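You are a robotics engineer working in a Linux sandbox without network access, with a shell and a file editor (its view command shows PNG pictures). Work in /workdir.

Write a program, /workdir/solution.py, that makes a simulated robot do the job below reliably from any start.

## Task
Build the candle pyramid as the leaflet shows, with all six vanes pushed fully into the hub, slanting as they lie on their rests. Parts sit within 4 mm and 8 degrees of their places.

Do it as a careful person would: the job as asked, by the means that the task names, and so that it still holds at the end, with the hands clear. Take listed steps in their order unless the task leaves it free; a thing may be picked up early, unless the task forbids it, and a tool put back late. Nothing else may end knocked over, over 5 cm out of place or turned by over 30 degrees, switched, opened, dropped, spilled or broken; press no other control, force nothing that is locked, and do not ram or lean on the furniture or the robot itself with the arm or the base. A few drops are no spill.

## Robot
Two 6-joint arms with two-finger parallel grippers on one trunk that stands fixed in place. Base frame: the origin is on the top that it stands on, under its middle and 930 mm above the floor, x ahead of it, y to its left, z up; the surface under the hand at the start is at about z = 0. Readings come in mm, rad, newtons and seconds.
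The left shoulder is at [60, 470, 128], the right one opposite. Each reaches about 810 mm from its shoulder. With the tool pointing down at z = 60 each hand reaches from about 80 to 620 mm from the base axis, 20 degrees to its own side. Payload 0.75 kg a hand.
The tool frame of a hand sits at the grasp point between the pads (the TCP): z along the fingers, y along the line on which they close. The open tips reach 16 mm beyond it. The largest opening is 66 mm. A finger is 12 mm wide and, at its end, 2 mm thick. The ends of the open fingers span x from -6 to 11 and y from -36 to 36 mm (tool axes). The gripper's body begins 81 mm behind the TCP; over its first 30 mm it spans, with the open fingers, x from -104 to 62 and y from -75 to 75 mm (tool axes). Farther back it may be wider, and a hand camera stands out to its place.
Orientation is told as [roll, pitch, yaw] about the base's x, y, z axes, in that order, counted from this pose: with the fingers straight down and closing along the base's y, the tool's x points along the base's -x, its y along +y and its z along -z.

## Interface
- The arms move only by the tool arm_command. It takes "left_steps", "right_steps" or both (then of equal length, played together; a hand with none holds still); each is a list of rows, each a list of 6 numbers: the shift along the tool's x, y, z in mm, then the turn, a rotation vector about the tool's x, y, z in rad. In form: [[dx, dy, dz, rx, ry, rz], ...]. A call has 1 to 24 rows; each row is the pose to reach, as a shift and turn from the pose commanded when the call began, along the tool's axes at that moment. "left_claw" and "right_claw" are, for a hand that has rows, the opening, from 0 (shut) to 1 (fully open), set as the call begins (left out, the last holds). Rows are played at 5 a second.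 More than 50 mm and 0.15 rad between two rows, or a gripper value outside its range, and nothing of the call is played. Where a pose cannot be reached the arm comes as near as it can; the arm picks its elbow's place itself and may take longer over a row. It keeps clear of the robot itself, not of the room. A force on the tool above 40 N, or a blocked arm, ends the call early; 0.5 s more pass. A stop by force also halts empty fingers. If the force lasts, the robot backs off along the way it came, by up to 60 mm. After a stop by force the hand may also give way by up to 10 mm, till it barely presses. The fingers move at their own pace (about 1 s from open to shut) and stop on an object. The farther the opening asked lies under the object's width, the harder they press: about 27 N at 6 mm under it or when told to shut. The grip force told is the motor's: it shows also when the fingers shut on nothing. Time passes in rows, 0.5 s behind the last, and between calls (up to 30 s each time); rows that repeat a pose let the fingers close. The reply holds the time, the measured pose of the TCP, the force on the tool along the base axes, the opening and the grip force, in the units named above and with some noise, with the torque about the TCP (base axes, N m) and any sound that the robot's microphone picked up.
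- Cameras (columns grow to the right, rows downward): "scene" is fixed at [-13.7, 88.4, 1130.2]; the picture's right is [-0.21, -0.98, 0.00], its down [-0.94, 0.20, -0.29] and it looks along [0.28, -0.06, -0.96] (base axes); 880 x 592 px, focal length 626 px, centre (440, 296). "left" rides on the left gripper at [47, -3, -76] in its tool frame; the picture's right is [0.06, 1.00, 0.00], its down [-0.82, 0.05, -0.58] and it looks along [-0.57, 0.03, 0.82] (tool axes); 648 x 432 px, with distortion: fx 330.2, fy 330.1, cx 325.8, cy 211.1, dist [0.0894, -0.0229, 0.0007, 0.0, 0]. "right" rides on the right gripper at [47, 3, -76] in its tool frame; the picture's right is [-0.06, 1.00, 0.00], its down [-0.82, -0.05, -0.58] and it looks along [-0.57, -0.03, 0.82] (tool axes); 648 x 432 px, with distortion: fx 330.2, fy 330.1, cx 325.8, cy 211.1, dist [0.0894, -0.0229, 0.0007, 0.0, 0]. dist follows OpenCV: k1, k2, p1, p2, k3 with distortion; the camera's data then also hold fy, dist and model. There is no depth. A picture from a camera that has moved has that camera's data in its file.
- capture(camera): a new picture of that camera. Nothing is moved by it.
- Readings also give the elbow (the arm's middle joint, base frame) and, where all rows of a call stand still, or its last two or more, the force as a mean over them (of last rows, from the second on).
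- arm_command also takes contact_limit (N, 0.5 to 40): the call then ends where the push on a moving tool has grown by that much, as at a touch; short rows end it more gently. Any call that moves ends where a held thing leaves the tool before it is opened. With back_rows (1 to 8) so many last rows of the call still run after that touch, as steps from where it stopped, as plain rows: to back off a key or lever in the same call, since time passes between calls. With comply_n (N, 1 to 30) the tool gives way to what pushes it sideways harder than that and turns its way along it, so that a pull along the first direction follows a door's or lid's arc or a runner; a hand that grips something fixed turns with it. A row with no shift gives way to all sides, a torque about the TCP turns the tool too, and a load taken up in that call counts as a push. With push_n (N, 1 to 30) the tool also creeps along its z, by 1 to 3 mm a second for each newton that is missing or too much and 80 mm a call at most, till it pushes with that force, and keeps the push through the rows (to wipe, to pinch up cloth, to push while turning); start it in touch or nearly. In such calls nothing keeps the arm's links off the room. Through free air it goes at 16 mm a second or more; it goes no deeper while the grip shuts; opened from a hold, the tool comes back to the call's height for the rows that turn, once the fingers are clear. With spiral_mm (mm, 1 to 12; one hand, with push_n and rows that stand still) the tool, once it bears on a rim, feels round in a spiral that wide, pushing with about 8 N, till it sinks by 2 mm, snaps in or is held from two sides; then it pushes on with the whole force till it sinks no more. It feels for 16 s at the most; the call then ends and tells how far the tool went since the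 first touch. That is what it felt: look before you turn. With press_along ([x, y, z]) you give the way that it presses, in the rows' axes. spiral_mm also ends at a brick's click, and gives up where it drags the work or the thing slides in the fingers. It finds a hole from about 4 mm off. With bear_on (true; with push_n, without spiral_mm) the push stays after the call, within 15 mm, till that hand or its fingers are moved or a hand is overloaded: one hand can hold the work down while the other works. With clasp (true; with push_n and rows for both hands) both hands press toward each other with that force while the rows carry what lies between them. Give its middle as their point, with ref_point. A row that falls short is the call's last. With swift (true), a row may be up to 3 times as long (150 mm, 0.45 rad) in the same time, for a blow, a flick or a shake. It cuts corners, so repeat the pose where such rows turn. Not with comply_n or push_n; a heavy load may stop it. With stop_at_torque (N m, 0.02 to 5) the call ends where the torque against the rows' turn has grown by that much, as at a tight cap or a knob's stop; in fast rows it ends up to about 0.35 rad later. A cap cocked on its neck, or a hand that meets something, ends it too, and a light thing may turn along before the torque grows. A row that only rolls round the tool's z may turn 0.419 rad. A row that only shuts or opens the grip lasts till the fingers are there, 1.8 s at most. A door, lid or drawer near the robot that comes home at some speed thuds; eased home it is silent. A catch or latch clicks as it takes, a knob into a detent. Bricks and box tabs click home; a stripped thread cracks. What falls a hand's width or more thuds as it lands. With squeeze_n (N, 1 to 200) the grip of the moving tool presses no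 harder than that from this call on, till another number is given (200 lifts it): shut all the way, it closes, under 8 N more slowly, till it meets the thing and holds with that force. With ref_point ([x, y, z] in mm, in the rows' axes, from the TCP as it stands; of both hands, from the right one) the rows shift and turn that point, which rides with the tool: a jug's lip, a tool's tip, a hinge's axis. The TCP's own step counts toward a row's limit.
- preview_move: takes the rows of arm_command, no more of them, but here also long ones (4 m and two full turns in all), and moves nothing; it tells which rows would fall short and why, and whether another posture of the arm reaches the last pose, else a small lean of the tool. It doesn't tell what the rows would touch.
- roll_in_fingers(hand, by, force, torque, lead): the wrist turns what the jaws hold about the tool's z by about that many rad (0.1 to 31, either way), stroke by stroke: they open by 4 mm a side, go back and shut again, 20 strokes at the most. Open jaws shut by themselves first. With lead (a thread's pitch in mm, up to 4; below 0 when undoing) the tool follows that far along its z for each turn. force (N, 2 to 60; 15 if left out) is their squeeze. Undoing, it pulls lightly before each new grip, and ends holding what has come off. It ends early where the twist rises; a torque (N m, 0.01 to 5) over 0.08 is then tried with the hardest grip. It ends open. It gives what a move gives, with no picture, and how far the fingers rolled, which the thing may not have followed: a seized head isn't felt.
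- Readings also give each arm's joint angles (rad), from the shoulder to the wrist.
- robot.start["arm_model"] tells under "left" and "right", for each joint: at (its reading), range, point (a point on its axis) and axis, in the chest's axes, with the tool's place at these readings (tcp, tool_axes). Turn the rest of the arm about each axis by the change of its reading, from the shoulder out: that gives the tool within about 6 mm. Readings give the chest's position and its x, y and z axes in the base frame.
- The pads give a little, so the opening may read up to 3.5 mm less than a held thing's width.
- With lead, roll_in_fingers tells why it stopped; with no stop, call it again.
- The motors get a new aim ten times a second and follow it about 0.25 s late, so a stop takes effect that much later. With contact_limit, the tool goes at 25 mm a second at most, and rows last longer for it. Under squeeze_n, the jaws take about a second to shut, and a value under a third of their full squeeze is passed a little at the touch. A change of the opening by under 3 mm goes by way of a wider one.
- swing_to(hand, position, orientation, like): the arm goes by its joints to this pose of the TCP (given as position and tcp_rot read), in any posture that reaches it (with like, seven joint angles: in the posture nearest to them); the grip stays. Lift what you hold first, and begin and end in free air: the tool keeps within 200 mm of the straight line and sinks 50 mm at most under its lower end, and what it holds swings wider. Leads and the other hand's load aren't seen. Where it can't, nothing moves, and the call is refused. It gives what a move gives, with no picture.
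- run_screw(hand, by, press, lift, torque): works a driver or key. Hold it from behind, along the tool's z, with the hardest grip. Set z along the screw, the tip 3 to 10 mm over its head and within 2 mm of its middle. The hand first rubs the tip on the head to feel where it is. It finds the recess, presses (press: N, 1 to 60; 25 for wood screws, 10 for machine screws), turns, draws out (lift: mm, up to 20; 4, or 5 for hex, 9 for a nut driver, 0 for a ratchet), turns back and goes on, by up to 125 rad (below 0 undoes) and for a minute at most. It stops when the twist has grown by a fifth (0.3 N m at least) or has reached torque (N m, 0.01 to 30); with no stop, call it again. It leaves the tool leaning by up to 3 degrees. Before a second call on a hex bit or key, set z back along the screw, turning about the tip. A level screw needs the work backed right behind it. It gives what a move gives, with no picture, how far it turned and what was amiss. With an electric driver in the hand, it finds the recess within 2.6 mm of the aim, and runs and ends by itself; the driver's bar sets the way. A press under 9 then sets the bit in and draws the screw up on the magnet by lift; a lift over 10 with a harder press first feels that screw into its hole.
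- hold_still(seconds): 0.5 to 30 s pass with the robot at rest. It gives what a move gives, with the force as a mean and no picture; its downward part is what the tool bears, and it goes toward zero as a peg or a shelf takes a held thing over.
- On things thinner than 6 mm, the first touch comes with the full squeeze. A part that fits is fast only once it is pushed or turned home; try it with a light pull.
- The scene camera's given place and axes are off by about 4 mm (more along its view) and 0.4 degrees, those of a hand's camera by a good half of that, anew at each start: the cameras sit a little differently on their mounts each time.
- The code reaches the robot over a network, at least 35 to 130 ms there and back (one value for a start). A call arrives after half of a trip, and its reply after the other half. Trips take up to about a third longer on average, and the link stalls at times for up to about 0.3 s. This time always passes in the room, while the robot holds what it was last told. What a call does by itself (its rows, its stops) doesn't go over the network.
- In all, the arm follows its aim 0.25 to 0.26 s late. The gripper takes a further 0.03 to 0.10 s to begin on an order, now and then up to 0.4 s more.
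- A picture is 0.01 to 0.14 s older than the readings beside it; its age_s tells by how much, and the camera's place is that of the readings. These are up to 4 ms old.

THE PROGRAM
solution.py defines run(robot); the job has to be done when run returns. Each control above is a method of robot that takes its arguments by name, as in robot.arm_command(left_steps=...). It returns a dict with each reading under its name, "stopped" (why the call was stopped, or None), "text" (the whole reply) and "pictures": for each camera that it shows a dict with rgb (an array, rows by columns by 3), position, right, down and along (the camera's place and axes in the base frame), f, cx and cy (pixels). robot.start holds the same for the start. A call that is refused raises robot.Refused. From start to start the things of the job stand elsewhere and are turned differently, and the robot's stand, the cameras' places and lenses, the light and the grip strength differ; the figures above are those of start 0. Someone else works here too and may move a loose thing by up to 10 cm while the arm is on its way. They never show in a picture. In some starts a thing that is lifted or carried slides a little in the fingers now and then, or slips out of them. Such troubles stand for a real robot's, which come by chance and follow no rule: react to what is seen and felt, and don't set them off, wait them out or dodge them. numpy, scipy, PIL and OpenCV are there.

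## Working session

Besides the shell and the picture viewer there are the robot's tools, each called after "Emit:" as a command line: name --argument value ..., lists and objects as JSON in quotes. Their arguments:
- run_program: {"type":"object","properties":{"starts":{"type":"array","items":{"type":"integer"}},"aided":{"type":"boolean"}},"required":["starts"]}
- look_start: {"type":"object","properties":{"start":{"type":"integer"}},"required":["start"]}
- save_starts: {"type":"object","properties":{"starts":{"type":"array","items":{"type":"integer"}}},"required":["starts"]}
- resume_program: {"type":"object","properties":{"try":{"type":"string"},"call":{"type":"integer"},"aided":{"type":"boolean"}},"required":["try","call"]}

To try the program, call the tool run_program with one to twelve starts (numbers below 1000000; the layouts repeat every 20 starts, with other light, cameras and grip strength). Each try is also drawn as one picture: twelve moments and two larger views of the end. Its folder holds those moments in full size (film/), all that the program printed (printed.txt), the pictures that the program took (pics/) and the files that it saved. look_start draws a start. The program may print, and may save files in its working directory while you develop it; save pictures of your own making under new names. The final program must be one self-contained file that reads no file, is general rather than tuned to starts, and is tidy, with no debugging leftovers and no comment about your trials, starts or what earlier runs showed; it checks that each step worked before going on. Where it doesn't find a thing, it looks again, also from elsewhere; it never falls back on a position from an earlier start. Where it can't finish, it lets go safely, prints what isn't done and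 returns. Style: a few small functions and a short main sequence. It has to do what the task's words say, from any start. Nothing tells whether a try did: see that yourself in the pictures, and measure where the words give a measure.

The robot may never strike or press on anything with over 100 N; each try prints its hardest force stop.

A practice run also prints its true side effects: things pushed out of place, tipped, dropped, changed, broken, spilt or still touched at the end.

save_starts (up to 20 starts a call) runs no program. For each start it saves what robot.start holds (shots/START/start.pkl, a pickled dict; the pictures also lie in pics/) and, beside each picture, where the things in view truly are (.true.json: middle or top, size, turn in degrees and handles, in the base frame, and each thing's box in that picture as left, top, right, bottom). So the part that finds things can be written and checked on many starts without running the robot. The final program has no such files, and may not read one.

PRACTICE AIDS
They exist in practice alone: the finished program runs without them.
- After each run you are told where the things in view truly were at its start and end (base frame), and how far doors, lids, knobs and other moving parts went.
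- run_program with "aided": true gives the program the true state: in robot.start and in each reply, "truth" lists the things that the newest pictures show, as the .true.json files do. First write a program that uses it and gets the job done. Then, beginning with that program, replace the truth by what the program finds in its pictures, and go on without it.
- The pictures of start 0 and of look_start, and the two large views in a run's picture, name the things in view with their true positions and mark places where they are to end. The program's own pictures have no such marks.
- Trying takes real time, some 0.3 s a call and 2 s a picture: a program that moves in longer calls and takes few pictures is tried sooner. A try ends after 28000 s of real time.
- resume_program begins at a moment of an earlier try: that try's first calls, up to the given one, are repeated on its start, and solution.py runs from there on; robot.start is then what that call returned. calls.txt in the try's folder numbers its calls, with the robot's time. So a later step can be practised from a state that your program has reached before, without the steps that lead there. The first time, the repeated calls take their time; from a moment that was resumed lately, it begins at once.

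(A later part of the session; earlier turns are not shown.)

View /tmp/m0.png

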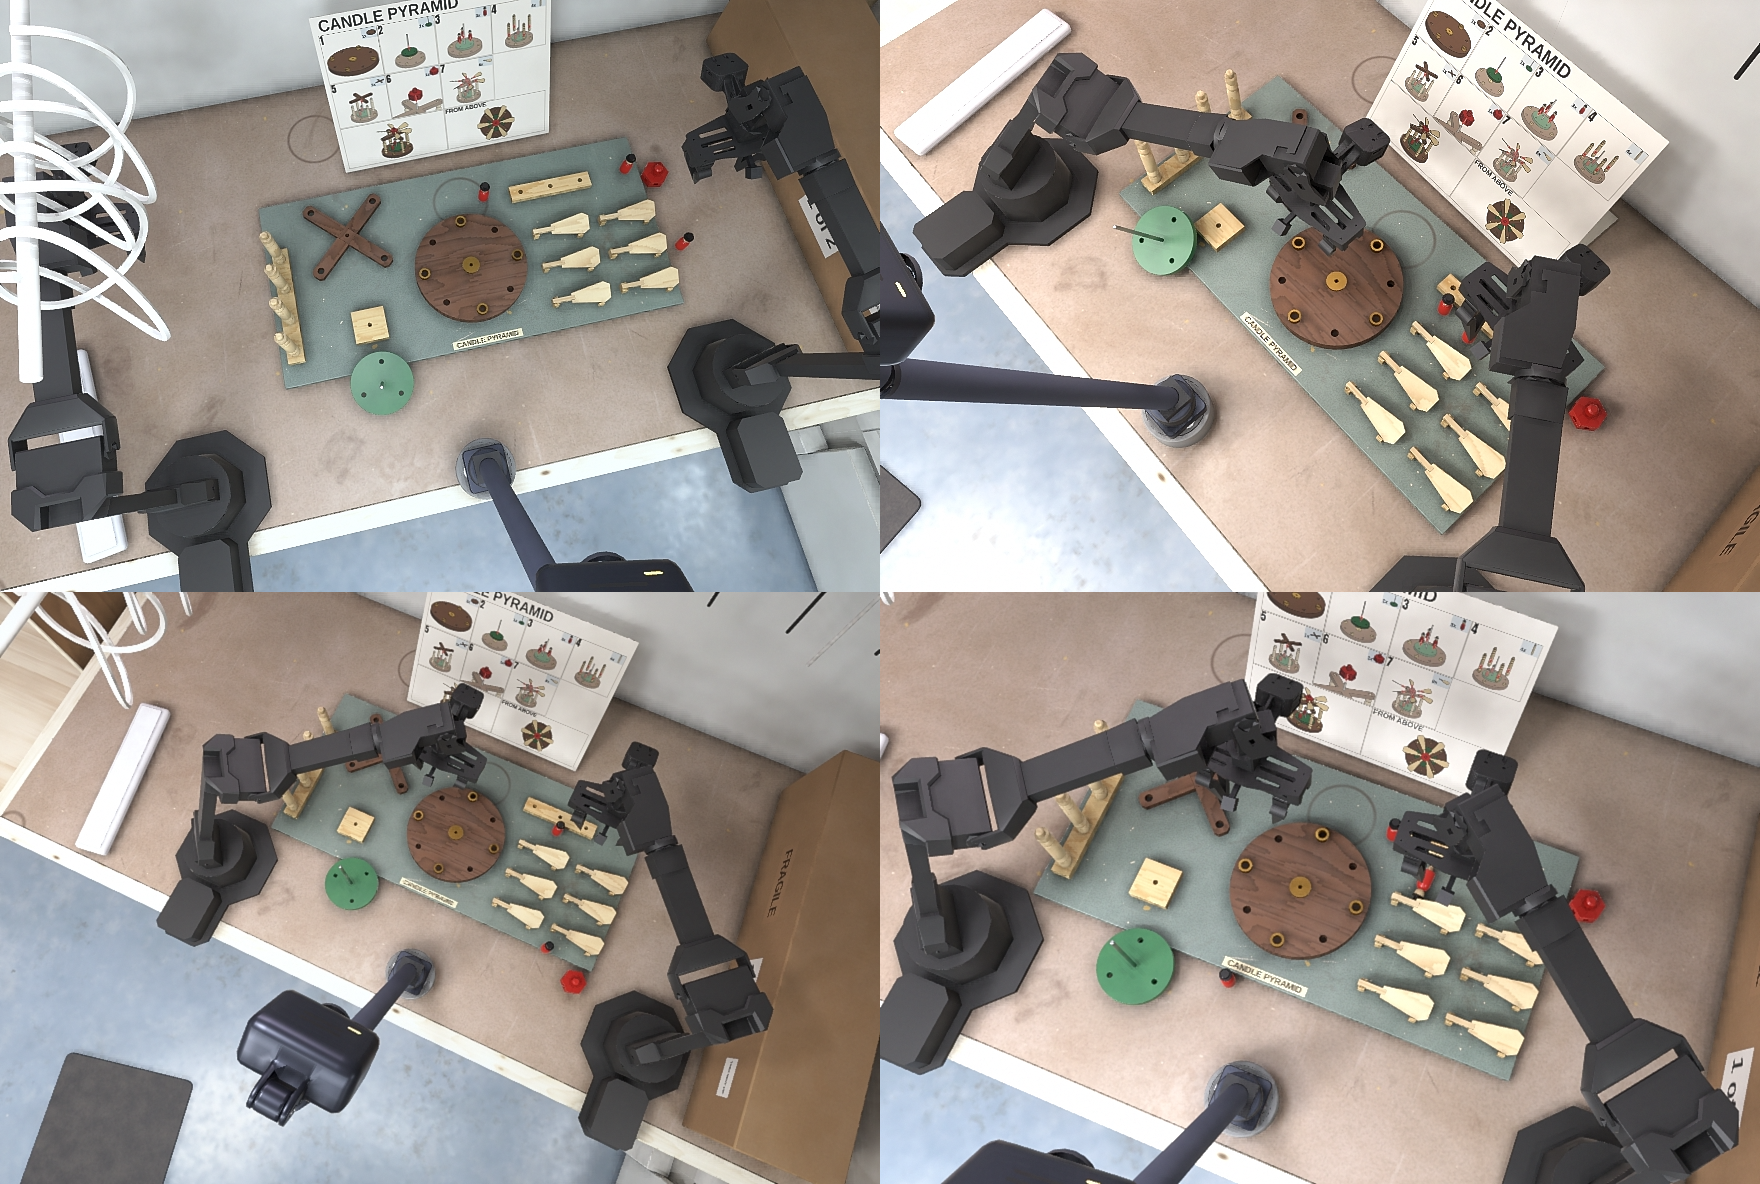

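View /tmp/m1.png

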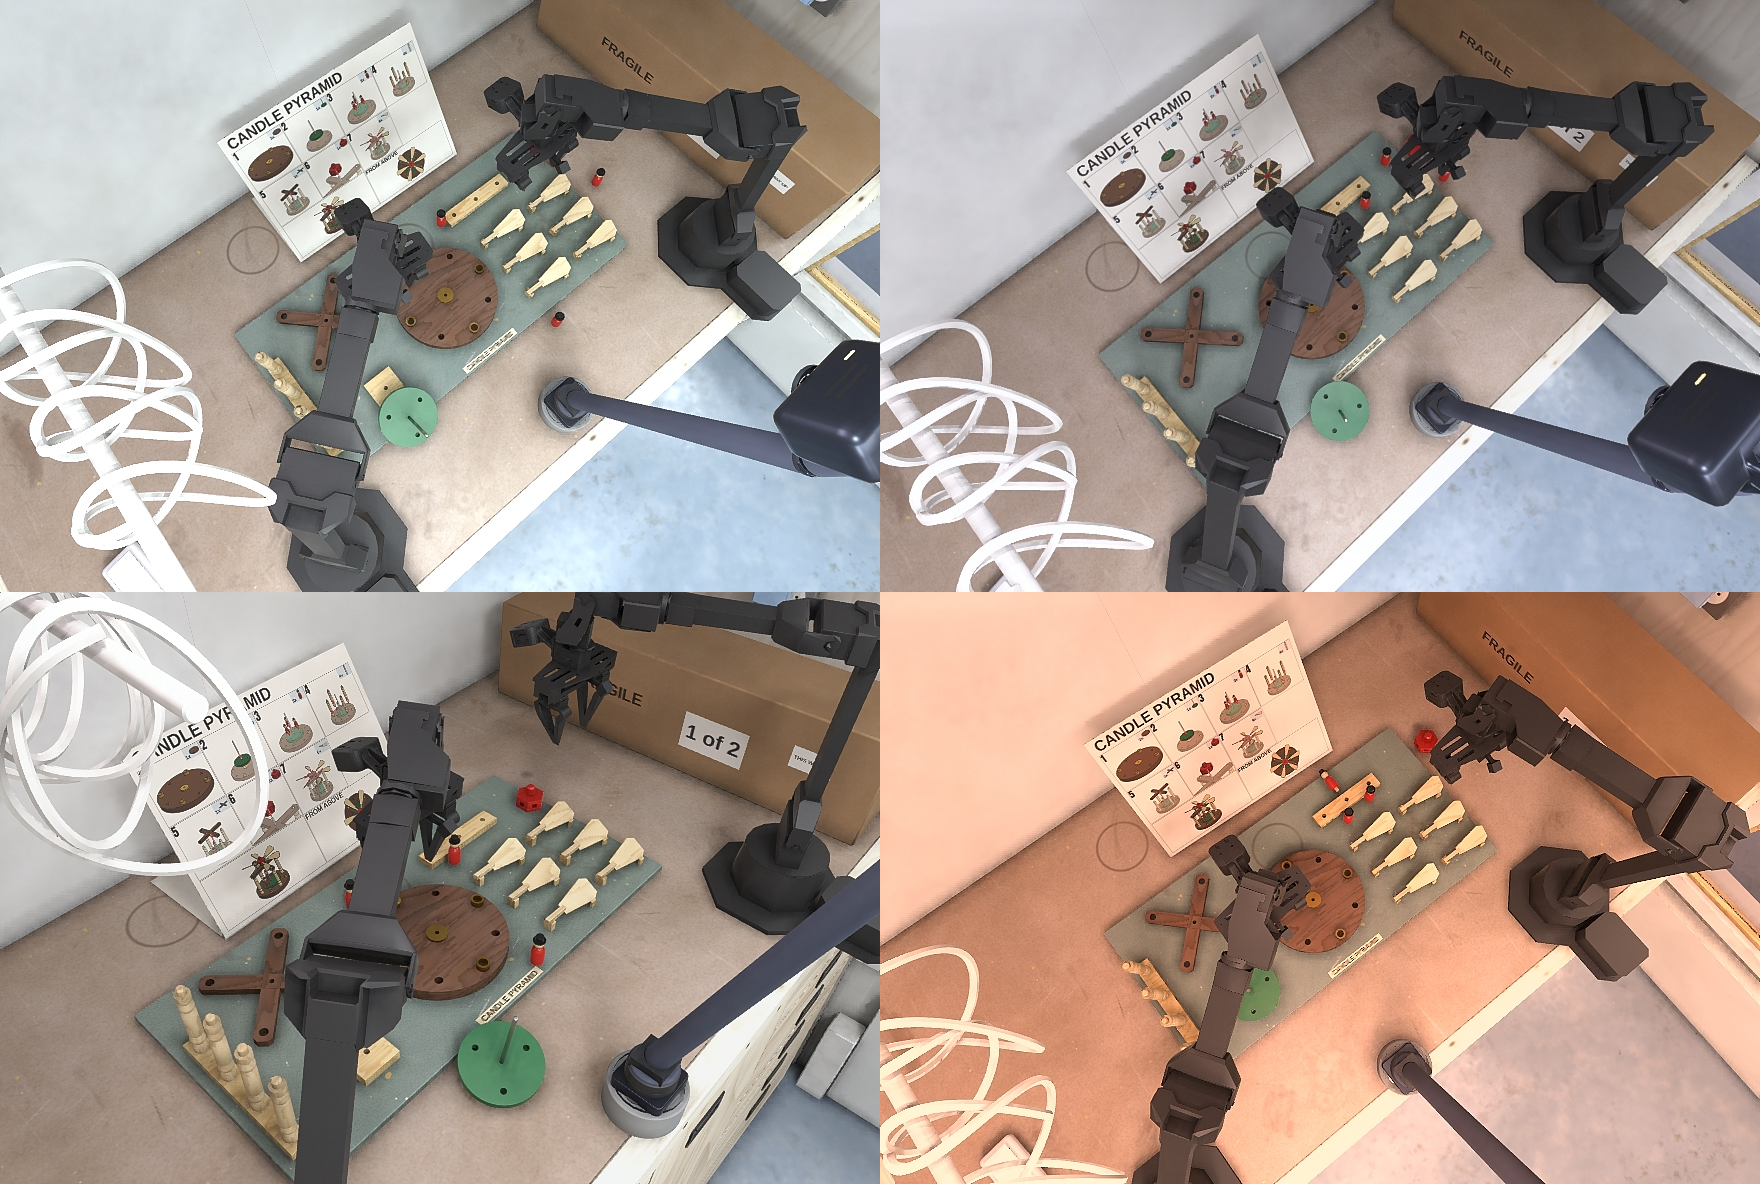

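View /tmp/m2.png

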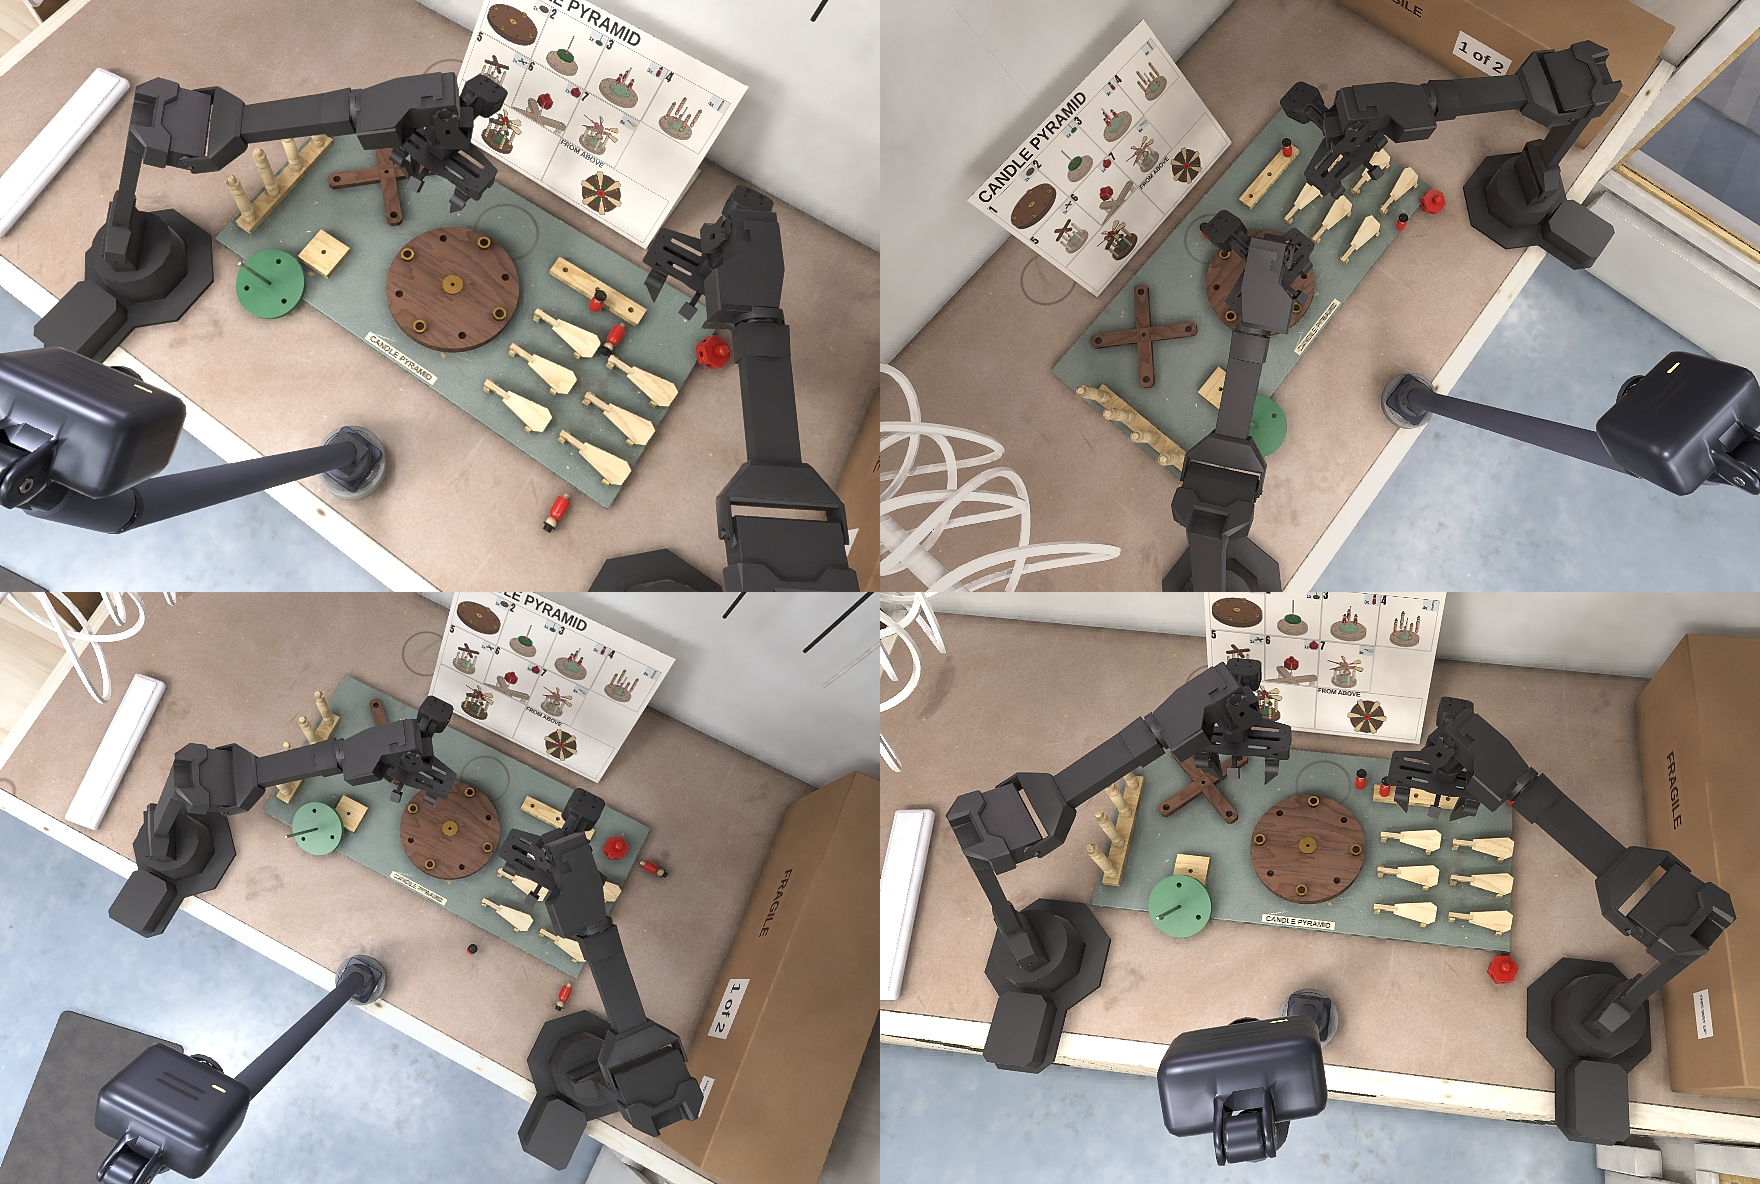

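View /tmp/m3.png

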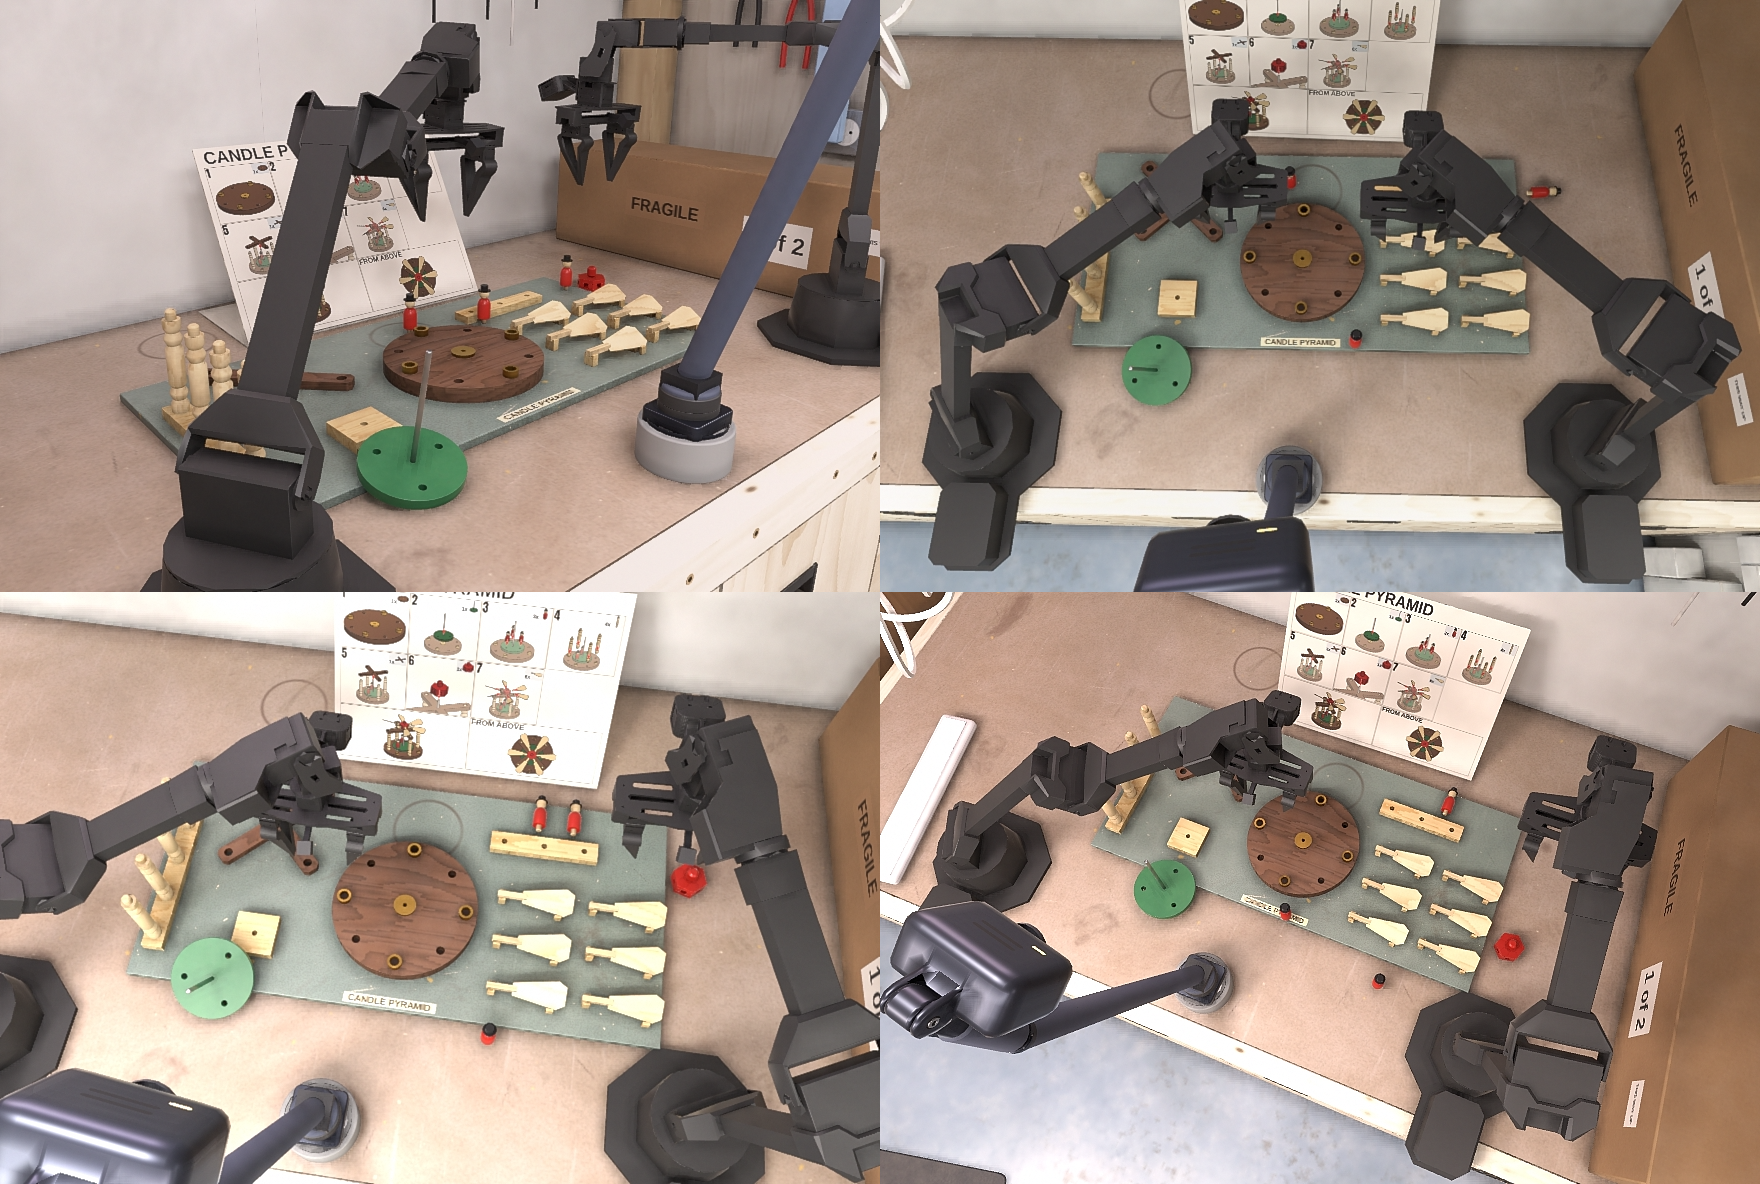

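```bash
mkdir -p /workdir/dev; cd /workdir; cat > dev/base0.py <<'EOF'
import numpy as np, time, pickle, cv2
from scipy.spatial.transform import Rotation as Rot
R0=np.diag([-1.,1,-1])
def rpy2R(r): return Rot.from_euler('xyz',r).as_matrix()@R0
def R2rpy(R): return Rot.from_matrix(R@R0).as_euler('xyz')
def toolR(az,lean=0,roll=0):
    "fingers lean by `lean` deg from straight down toward azimuth az; then rolled about z"
    return Rot.from_euler('z',az,degrees=True).as_matrix()@Rot.from_euler('y',-lean,degrees=True).as_matrix()@R0@Rot.from_euler('z',roll,degrees=True).as_matrix()
def cam_pose(p,az,down,dist):
    "tool pose whose camera looks at p from dist, with view azimuth az and depression down"
    R=toolR(az,90-down-35)
    al=R@np.array([-.57,0,.82]); c=np.array(p)-al*dist
    return c-R@np.array([47,0,-76]),R
EOF
cat dev/base0.py > solution.py; cat >> solution.py <<'EOF'
def run(robot):
    print([m for m in dir(robot) if not m.startswith('_')])
    t=time.time()
    r=robot.arm_command(right_steps=[[0,0,-10,0,0,0]]*2)
    print(time.time()-t, r['text'], list(r['pictures'].keys()), list(r.keys()))
    t=time.time()
    r=robot.capture(camera='right')
    print(time.time()-t, r['text'], list(r['pictures'].keys()), list(r.keys()))
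    def view(h,p,R):
        try:
            r=robot.swing_to(hand=h,position=[float(x) for x in p],orientation=[float(x) for x in R2rpy(R)])
        except robot.Refused as e:
            print('refused',p,e); return
        print('want',np.round(p,1),np.round(R2rpy(R),3),'got',r[h+'_position'],r[h+'_tcp_rot'],r[h+'_joint angles'],r['time'],r['stopped'])
        r=robot.capture(camera=h)
    view('right',[400,-200,200],toolR(0,35))
    view('right',[420,-100,200],toolR(0,40))
    view('right',[350,-80,110],toolR(30,0))
    view('right',[380,-250,80],toolR(0,-20))
    view('right',[320,-250,70],toolR(90,0))
    view('right',[440,-404,90],toolR(0,15))
    view('right',[430,-463,70],toolR(0,20))
    view('right',[300,-450,250],toolR(0,0))
    view('left',[300,350,250],toolR(-30,0))
    view('left',[420,160,120],toolR(-30,-10))
    view('left',[350,400,200],toolR(-90,-10))
    view('left',[170,220,200],toolR(-90,-10))
    view('left',[300,400,260],toolR(0,0))
    robot.capture(camera='scene')
EOF
```

```text
(no output)
```

Emit:
run_program --starts '[0]'

```text
start 0: the program ran to its end; ended at 22 s after 29 calls; force stops 0; side effects: none; picture: runs/002_start0/film.png
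truly, at the start (base frame, mm): green turntable middle [169.0, 142.0, 77.0], turned 110.0 degrees; carol singer middle [496.0, -117.0, 42.0], turned -167.0 degrees; carol singer middle [321.0, -465.0, 30.0], turned -101.0 degrees; carol singer middle [495.0, -404.0, 42.0], turned -89.0 degrees; turned pillar middle [270.0, 285.0, 81.0], turned -90.0 degrees; turned pillar middle [330.0, 285.0, 81.0], turned -90.0 degrees; turned pillar middle [390.0, 285.0, 81.0], turned -90.0 degrees; turned pillar middle [450.0, 285.0, 81.0], turned -90.0 degrees; roof cross middle [472.0, 155.0, 18.0], turned -45.0 degrees; vane hub middle [476.0, -463.0, 20.0], turned -11.0 degrees; pyramid vane middle [259.0, -245.0, 30.0], turned -91.0 degrees; pyramid vane middle [259.0, -377.0, 30.0], turned -91.0 degrees; pyramid vane middle [329.0, -245.0, 30.0], turned -91.0 degrees; pyramid vane middle [329.0, -377.0, 30.0], turned -91.0 degrees; pyramid vane middle [399.0, -245.0, 30.0], turned -91.0 degrees; pyramid vane middle [399.0, -377.0, 30.0], turned -91.0 degrees
truly, at the end (base frame, mm): green turntable middle [169.0, 142.0, 77.0], turned 110.0 degrees; carol singer middle [496.0, -117.0, 42.0], turned -167.0 degrees; carol singer middle [321.0, -465.0, 30.0], turned -101.0 degrees; carol singer middle [495.0, -404.0, 42.0], turned -89.0 degrees; turned pillar middle [270.0, 285.0, 81.0], turned -90.0 degrees; turned pillar middle [330.0, 285.0, 81.0], turned -90.0 degrees; turned pillar middle [390.0, 285.0, 81.0], turned -90.0 degrees; turned pillar middle [450.0, 285.0, 81.0], turned -90.0 degrees; roof cross middle [472.0, 155.0, 18.0], turned -45.0 degrees; vane hub middle [476.0, -463.0, 20.0], turned -11.0 degrees; pyramid vane middle [259.0, -245.0, 30.0], turned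 -91.0 degrees; pyramid vane middle [259.0, -377.0, 30.0], turned -91.0 degrees; pyramid vane middle [329.0, -245.0, 30.0], turned -91.0 degrees; pyramid vane middle [329.0, -377.0, 30.0], turned -91.0 degrees; pyramid vane middle [399.0, -245.0, 30.0], turned -91.0 degrees; pyramid vane middle [399.0, -377.0, 30.0], turned -91.0 degrees
9]
chest axes: [[1.0, 0.0, 0.0], [0.0, 1.0, 0.0], [0.0, 0.0, 1.0]] [] ['stopped', 'text', 'time', 'left_position', 'left_tcp_rot', 'left_wrist_force', 'left_moment', 'left_gripper_width', 'left_gripper_force', 'left_joint angles', 'left_elbow', 'right_position', 'right_tcp_rot', 'right_wrist_force', 'right_moment', 'right_gripper_width', 'right_gripper_force', 'right_joint angles', 'right_elbow', "right joints allow a turn about the tool's z of", 'chest position', 'chest axes', 'pictures']
1.3155813217163086 taken ['right'] ['stopped', 'text', 'taken', 'pictures']
want [ 400 -200  200] [ 0.    -0.611  0.   ] got [399.5, -201.9, 196.2] [-0.007, -0.597, 0.002] [0.869, 0.002, 0.0, 1.792, -0.538, 1.011, 1.082] 2.9 None
want [ 420 -100  200] [ 0.    -0.698  0.   ] got [418.5, -104.1, 188.6] [-0.03, -0.679, 0.021] [1.007, 0.286, 0.0, 1.47, -0.653, 1.094, 1.218] 4.1 None
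want [350 -80 110] [0.    0.    0.524] got [346.0, -82.8, 101.1] [-0.014, 0.019, 0.525] [0.937, 0.487, 0.0, 1.299, -0.005, 1.379, 0.412] 5.6 None
want [ 380 -250   80] [0.    0.349 0.   ] got [379.9, -250.7, 67.7] [-0.017, 0.372, 0.005] [0.517, 0.424, 0.0, 1.569, 0.164, 1.485, 0.466] 6.9 None
want [ 320 -250   70] [0.    0.    1.571] got [320.0, -252.4, 62.3] [0.024, 0.012, 1.555] [0.695, 0.101, 0.0, 2.026, 0.005, 1.042, -0.866] 8.7 None
want [ 440 -404   90] [ 0.    -0.262  0.   ] got [437.4, -402.3, 80.5] [-0.005, -0.238, 0.014] [0.204, 0.059, 0.0, 2.032, -0.068, 0.82, 0.23] 10.3 None
want [ 430 -463   70] [ 0.    -0.349  0.   ] got [427.8, -462.0, 62.0] [0.002, -0.321, 0.0] [0.024, 0.009, 0.0, 2.189, -0.01, 0.623, 0.031] 11.4 None
want [ 300 -450  250] [0. 0. 0.] got [298.7, -451.8, 241.1] [-0.005, 0.03, -0.005] [0.079, -0.374, 0.0, 1.906, -0.002, 1.641, 0.082] 13.3 None
want [300 350 250] [ 0.     0.    -0.524] got [301.5, 350.0, 245.3] [0.0, 0.024, -0.515] [0.463, -0.278, 0.0, 1.808, 0.0, 1.635, -0.054] 14.7 None
want [420 160 120] [ 0.     0.175 -0.524] got [417.6, 164.4, 111.4] [0.004, 0.201, -0.522] [0.695, 0.572, 0.0, 1.136, 0.03, 1.634, 0.169] 16.5 None
want [350 400 200] [ 0.     0.175 -1.571] got [350.7, 397.4, 193.9] [-0.019, 0.18, -1.571] [0.353, -0.14, 0.0, 1.855, -0.162, 1.51, -1.201] 18.3 None
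want [170 220 200] [ 0.     0.175 -1.571] got [171.6, 219.0, 194.5] [-0.005, 0.185, -1.573] [1.197, -0.155, 0.0, 1.871, -0.063, 1.602, -0.372] 20.1 None
want [300 400 260] [0. 0. 0.] got [299.2, 399.7, 250.7] [0.009, 0.028, -0.012] [0.286, -0.34, 0.0, 1.847, -0.002, 1.667, 0.274] 21.9 None
```

```bash
cd /workdir; ls runs/002_start0 runs/002_start0/*/; head -c 2500 runs/002_start0/printed.txt; head -8 runs/002_start0/calls.txt; cat > dev/mont.py <<'EOF'
import sys,glob
from PIL import Image, ImageDraw
def mont(files,out,cols=3,scale=1.0):
    ims=[Image.open(f).convert('RGB') for f in files]
    w=int(max(i.width for i in ims)*scale); h=int(max(i.height for i in ims)*scale)
    rows=(len(ims)+cols-1)//cols
    W=Image.new('RGB',(w*cols,h*rows))
    for k,(i,f) in enumerate(zip(ims,files)):
        i=i.resize((int(i.width*scale),int(i.height*scale)),Image.LANCZOS)
        ImageDraw.Draw(i).text((3,3),f.split('/')[-1],fill=(255,255,0))
        W.paste(i,((k%cols)*w,(k//cols)*h))
    W.save(out)
if __name__=='__main__':
    mont(sys.argv[4:],sys.argv[1],int(sys.argv[2]),float(sys.argv[3]))
EOF
python3 dev/mont.py /tmp/a.png 3 1 $(ls runs/002_start0/pics/*right.png | tail -8 | head -7)
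```

```text
runs/002_start0:
calls.txt
film
film.png
pics
printed.txt
solution.py

runs/002_start0/film/:
00_0s.png
01_6s.png
02_6s.png
03_11s.png
04_11s.png
05_16s.png
06_16s.png
07_22s.png
08_22s.png
09_22s.png
10_22s.png
11_22s.png

runs/002_start0/pics/:
000_left.json
000_left.png
000_right.json
000_right.png
000_scene.json
000_scene.png
002_right.json
002_right.png
004_right.json
004_right.png
006_right.json
006_right.png
009_right.json
009_right.png
011_right.json
011_right.png
013_right.json
013_right.png
015_right.json
015_right.png
018_right.json
018_right.png
020_right.json
020_right.png
022_left.json
022_left.png
025_left.json
025_left.png
027_left.json
027_left.png
029_left.json
029_left.png
032_left.json
032_left.png
033_scene.json
033_scene.png
['Refused', 'start']
0.8453748226165771 time: 1.0
left_position: [395.9, 468.7, 284.2]
left_tcp_rot: [0.0, 0.021, 0.0]
left_wrist_force: [-2.6, -0.3, -0.3]
left_moment: [0.04, -0.14, 0.02]
left_gripper_width: 65.8
left_gripper_force: 0.0
left_joint angles: [0.005, -0.047, 0.0, 1.44, 0.0, 1.772, 0.003]
left_elbow: [103.9, 468.7, 431.2]
right_position: [340.3, -419.1, 298.1]
right_tcp_rot: [-0.003, 0.023, 0.0]
right_wrist_force: [-4.0, -1.0, -5.7]
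right_moment: [-0.02, -0.13, 0.0]
right_gripper_width: 66.0
right_gripper_force: 0.0
right_joint angles: [0.18, -0.208, 0.0, 1.562, 0.0, 1.81, 0.18]
right_elbow: [60.0, -471.9, 433.4]
right joints allow a turn about the tool's z of: [2.793, -3.142]
chest position: [0.1, -0.1, 127.9]
chest axes: [[1.0, 0.0, 0.0], [0.0, 1.0, 0.0], [0.0, 0.0, 1.0]] [] ['stopped', 'text', 'time', 'left_position', 'left_tcp_rot', 'left_wrist_force', 'left_moment', 'left_gripper_width', 'left_gripper_force', 'left_joint angles', 'left_elbow', 'right_position', 'right_tcp_rot', 'right_wrist_force', 'right_moment', 'right_gripper_width', 'right_gripper_force', 'right_joint angles', 'right_elbow', "right joints allow a turn about the tool's z of", 'chest position', 'chest axes', 'pictures']
1.3155813217163086 taken ['right'] ['stopped', 'text', 'taken', 'pictures']
want [ 400 -200  200] [ 0.    -0.611  0.   ] got [399.5, -201.9, 196.2] [-0.007, -0.597, 0.002] [0.869, 0.002, 0.0, 1.792, -0.538, 1.011, 1.082] 2.9 None
want [ 420 -100  200] [ 0.    -0.698  0.   ] got [418.5, -104.1, 188.6] [-0.03, -0.679, 0.021] [1.007, 0.286, 0.0, 1.47, -0.653, 1.094, 1.218] 4.1 None
want [350 -80 110] [0.    0.    0.524] got [346.0, -82.8, 101.1] [-0.014, 0.019, 0.525] [0.937, 0.487, 0.0, 1.299, -0.005, 1.379, 0.412] 5.6 None
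want [ 380 -250   80] [0.    0.349 0.   ] got [379.9, -250.7, 67.7] [-0.017, 0.372, 0.005] [0.517, 0.424, 0.0, 1.569, 0.164, 1.485, 0.466] 6.9 None
want [ 320 -250   70] [0.    0.    1.571] got [320.0, -252.4, 62.3] [0.024, 0.012, 1.555] [0.695, 0.101, 0.0, 2.026, 0.005, 1.042, -0.866] 8.7 None
want [ 440 -404   90] [ 0.    -0.262  0.   ] got [437.4, -402.3, 80.5] [-0.005, -0.238, 0.014] [0.204, 0.059, 0.0, 2.032, -0.068, 0.82, 0.23] 10.3 None
want [ 430 -463   70] [ 0.    -0.349  0.   ] got [427.8, -462.0, 62.0] [0.002, -0.321, 0.0] [0.024, 0.009, 0.0, 2.189, -0.01, 0.623, 0.031] 11.4 None
want [ 300 -450  250] [0. 0. 0.] got [298.7, -451.8, 241.1] [-0.005, 0.03, -0.005] [0.079, -0.374, 0.0, 1.906, -0.002, 1.641, 0.082] 13.3 None
want 1 1.0 s arm_command
2 1.0 s capture
3 2.9 s swing_to
4 2.9 s capture
5 4.1 s swing_to
6 4.1 s capture
7 5.6 s swing_to
8 5.7 s capture
```

View /tmp/a.png

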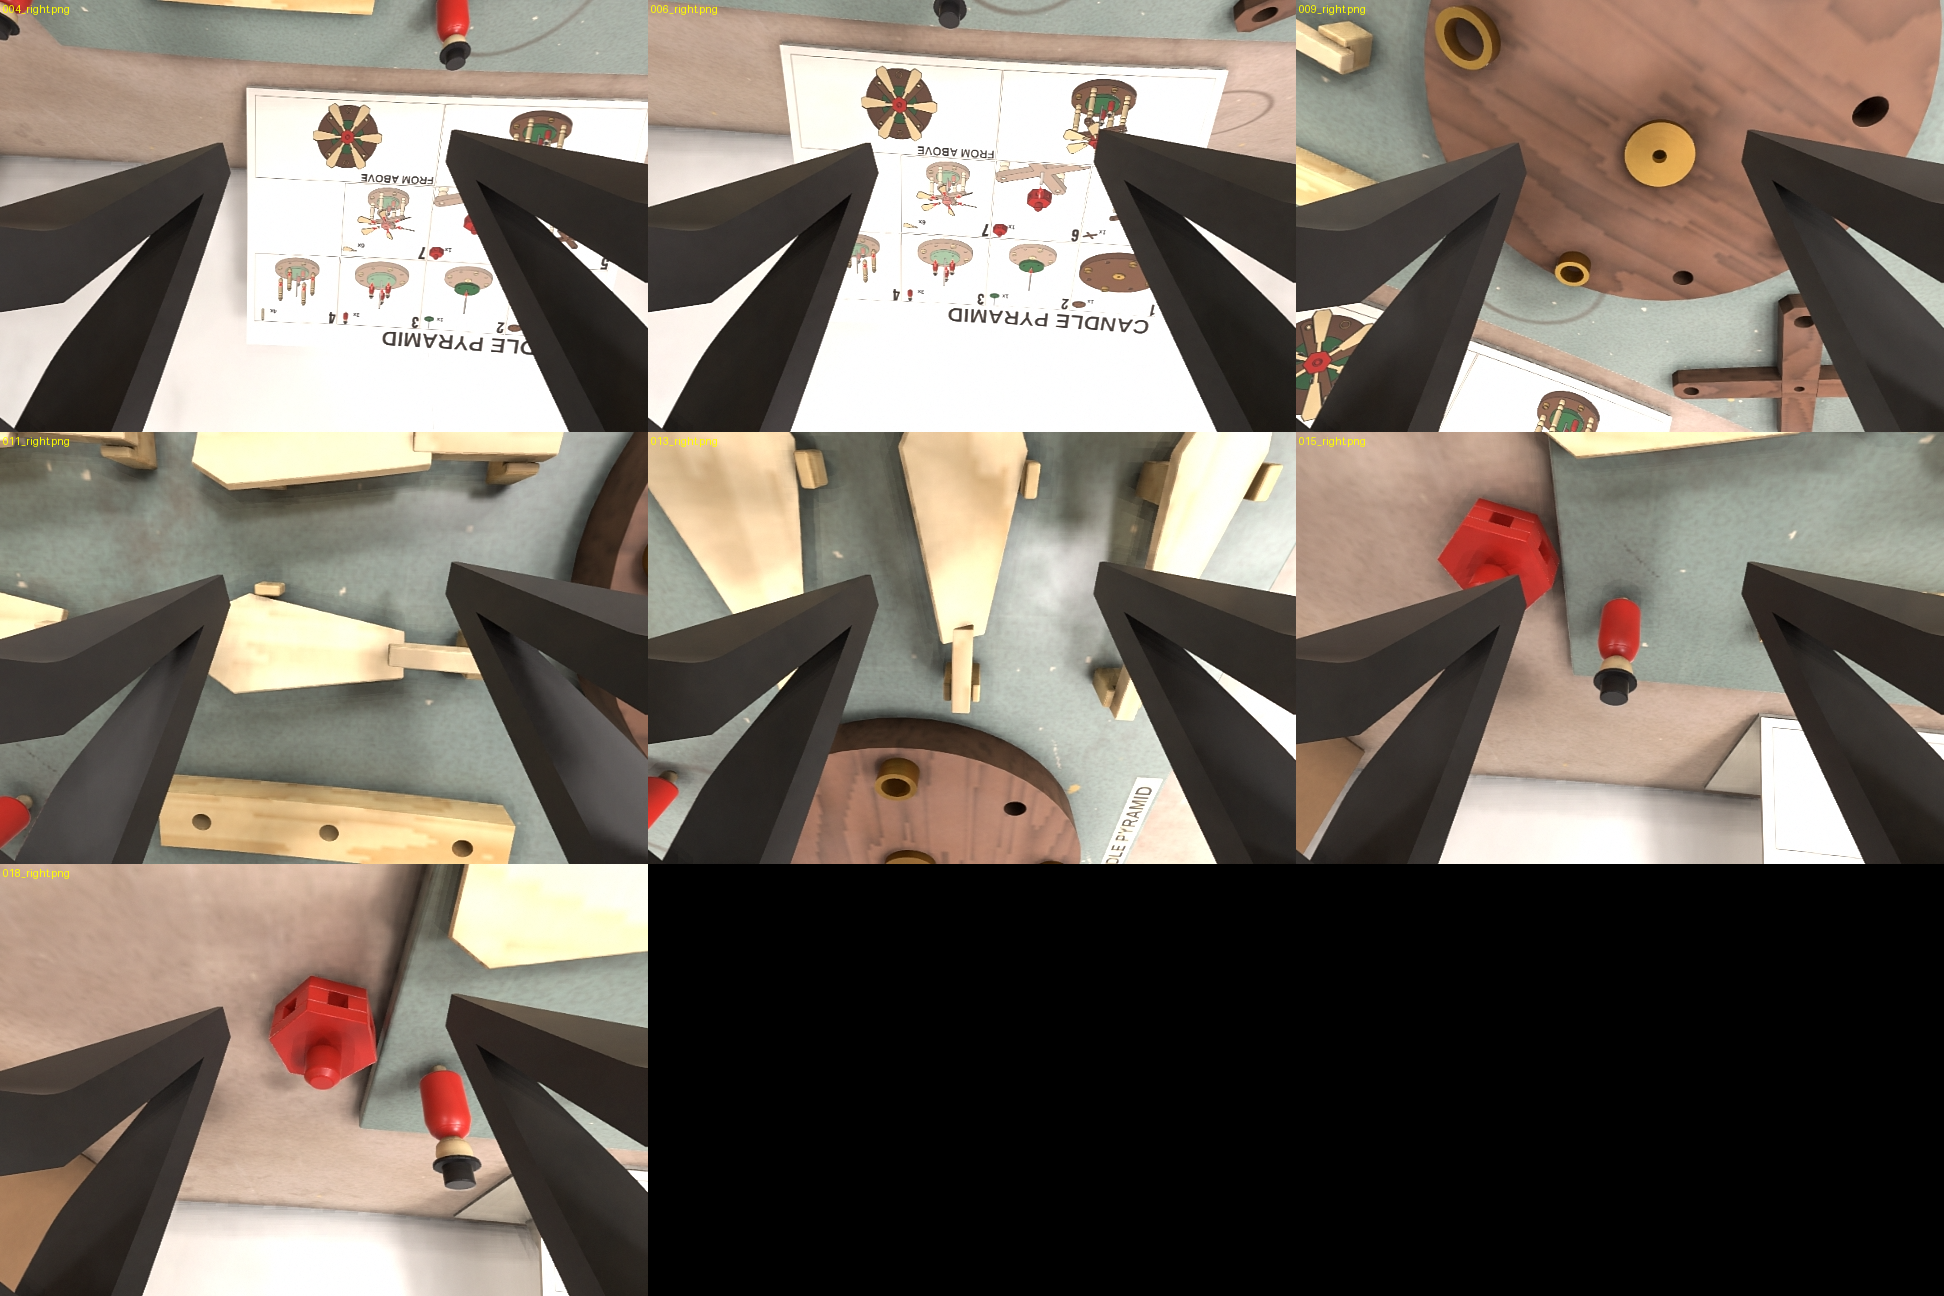

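```bash
cd /workdir; python3 dev/mont.py /tmp/a.png 2 1 $(ls runs/002_start0/pics/*left.png | tail -5 | head -4)
```

```text
(no output)
```

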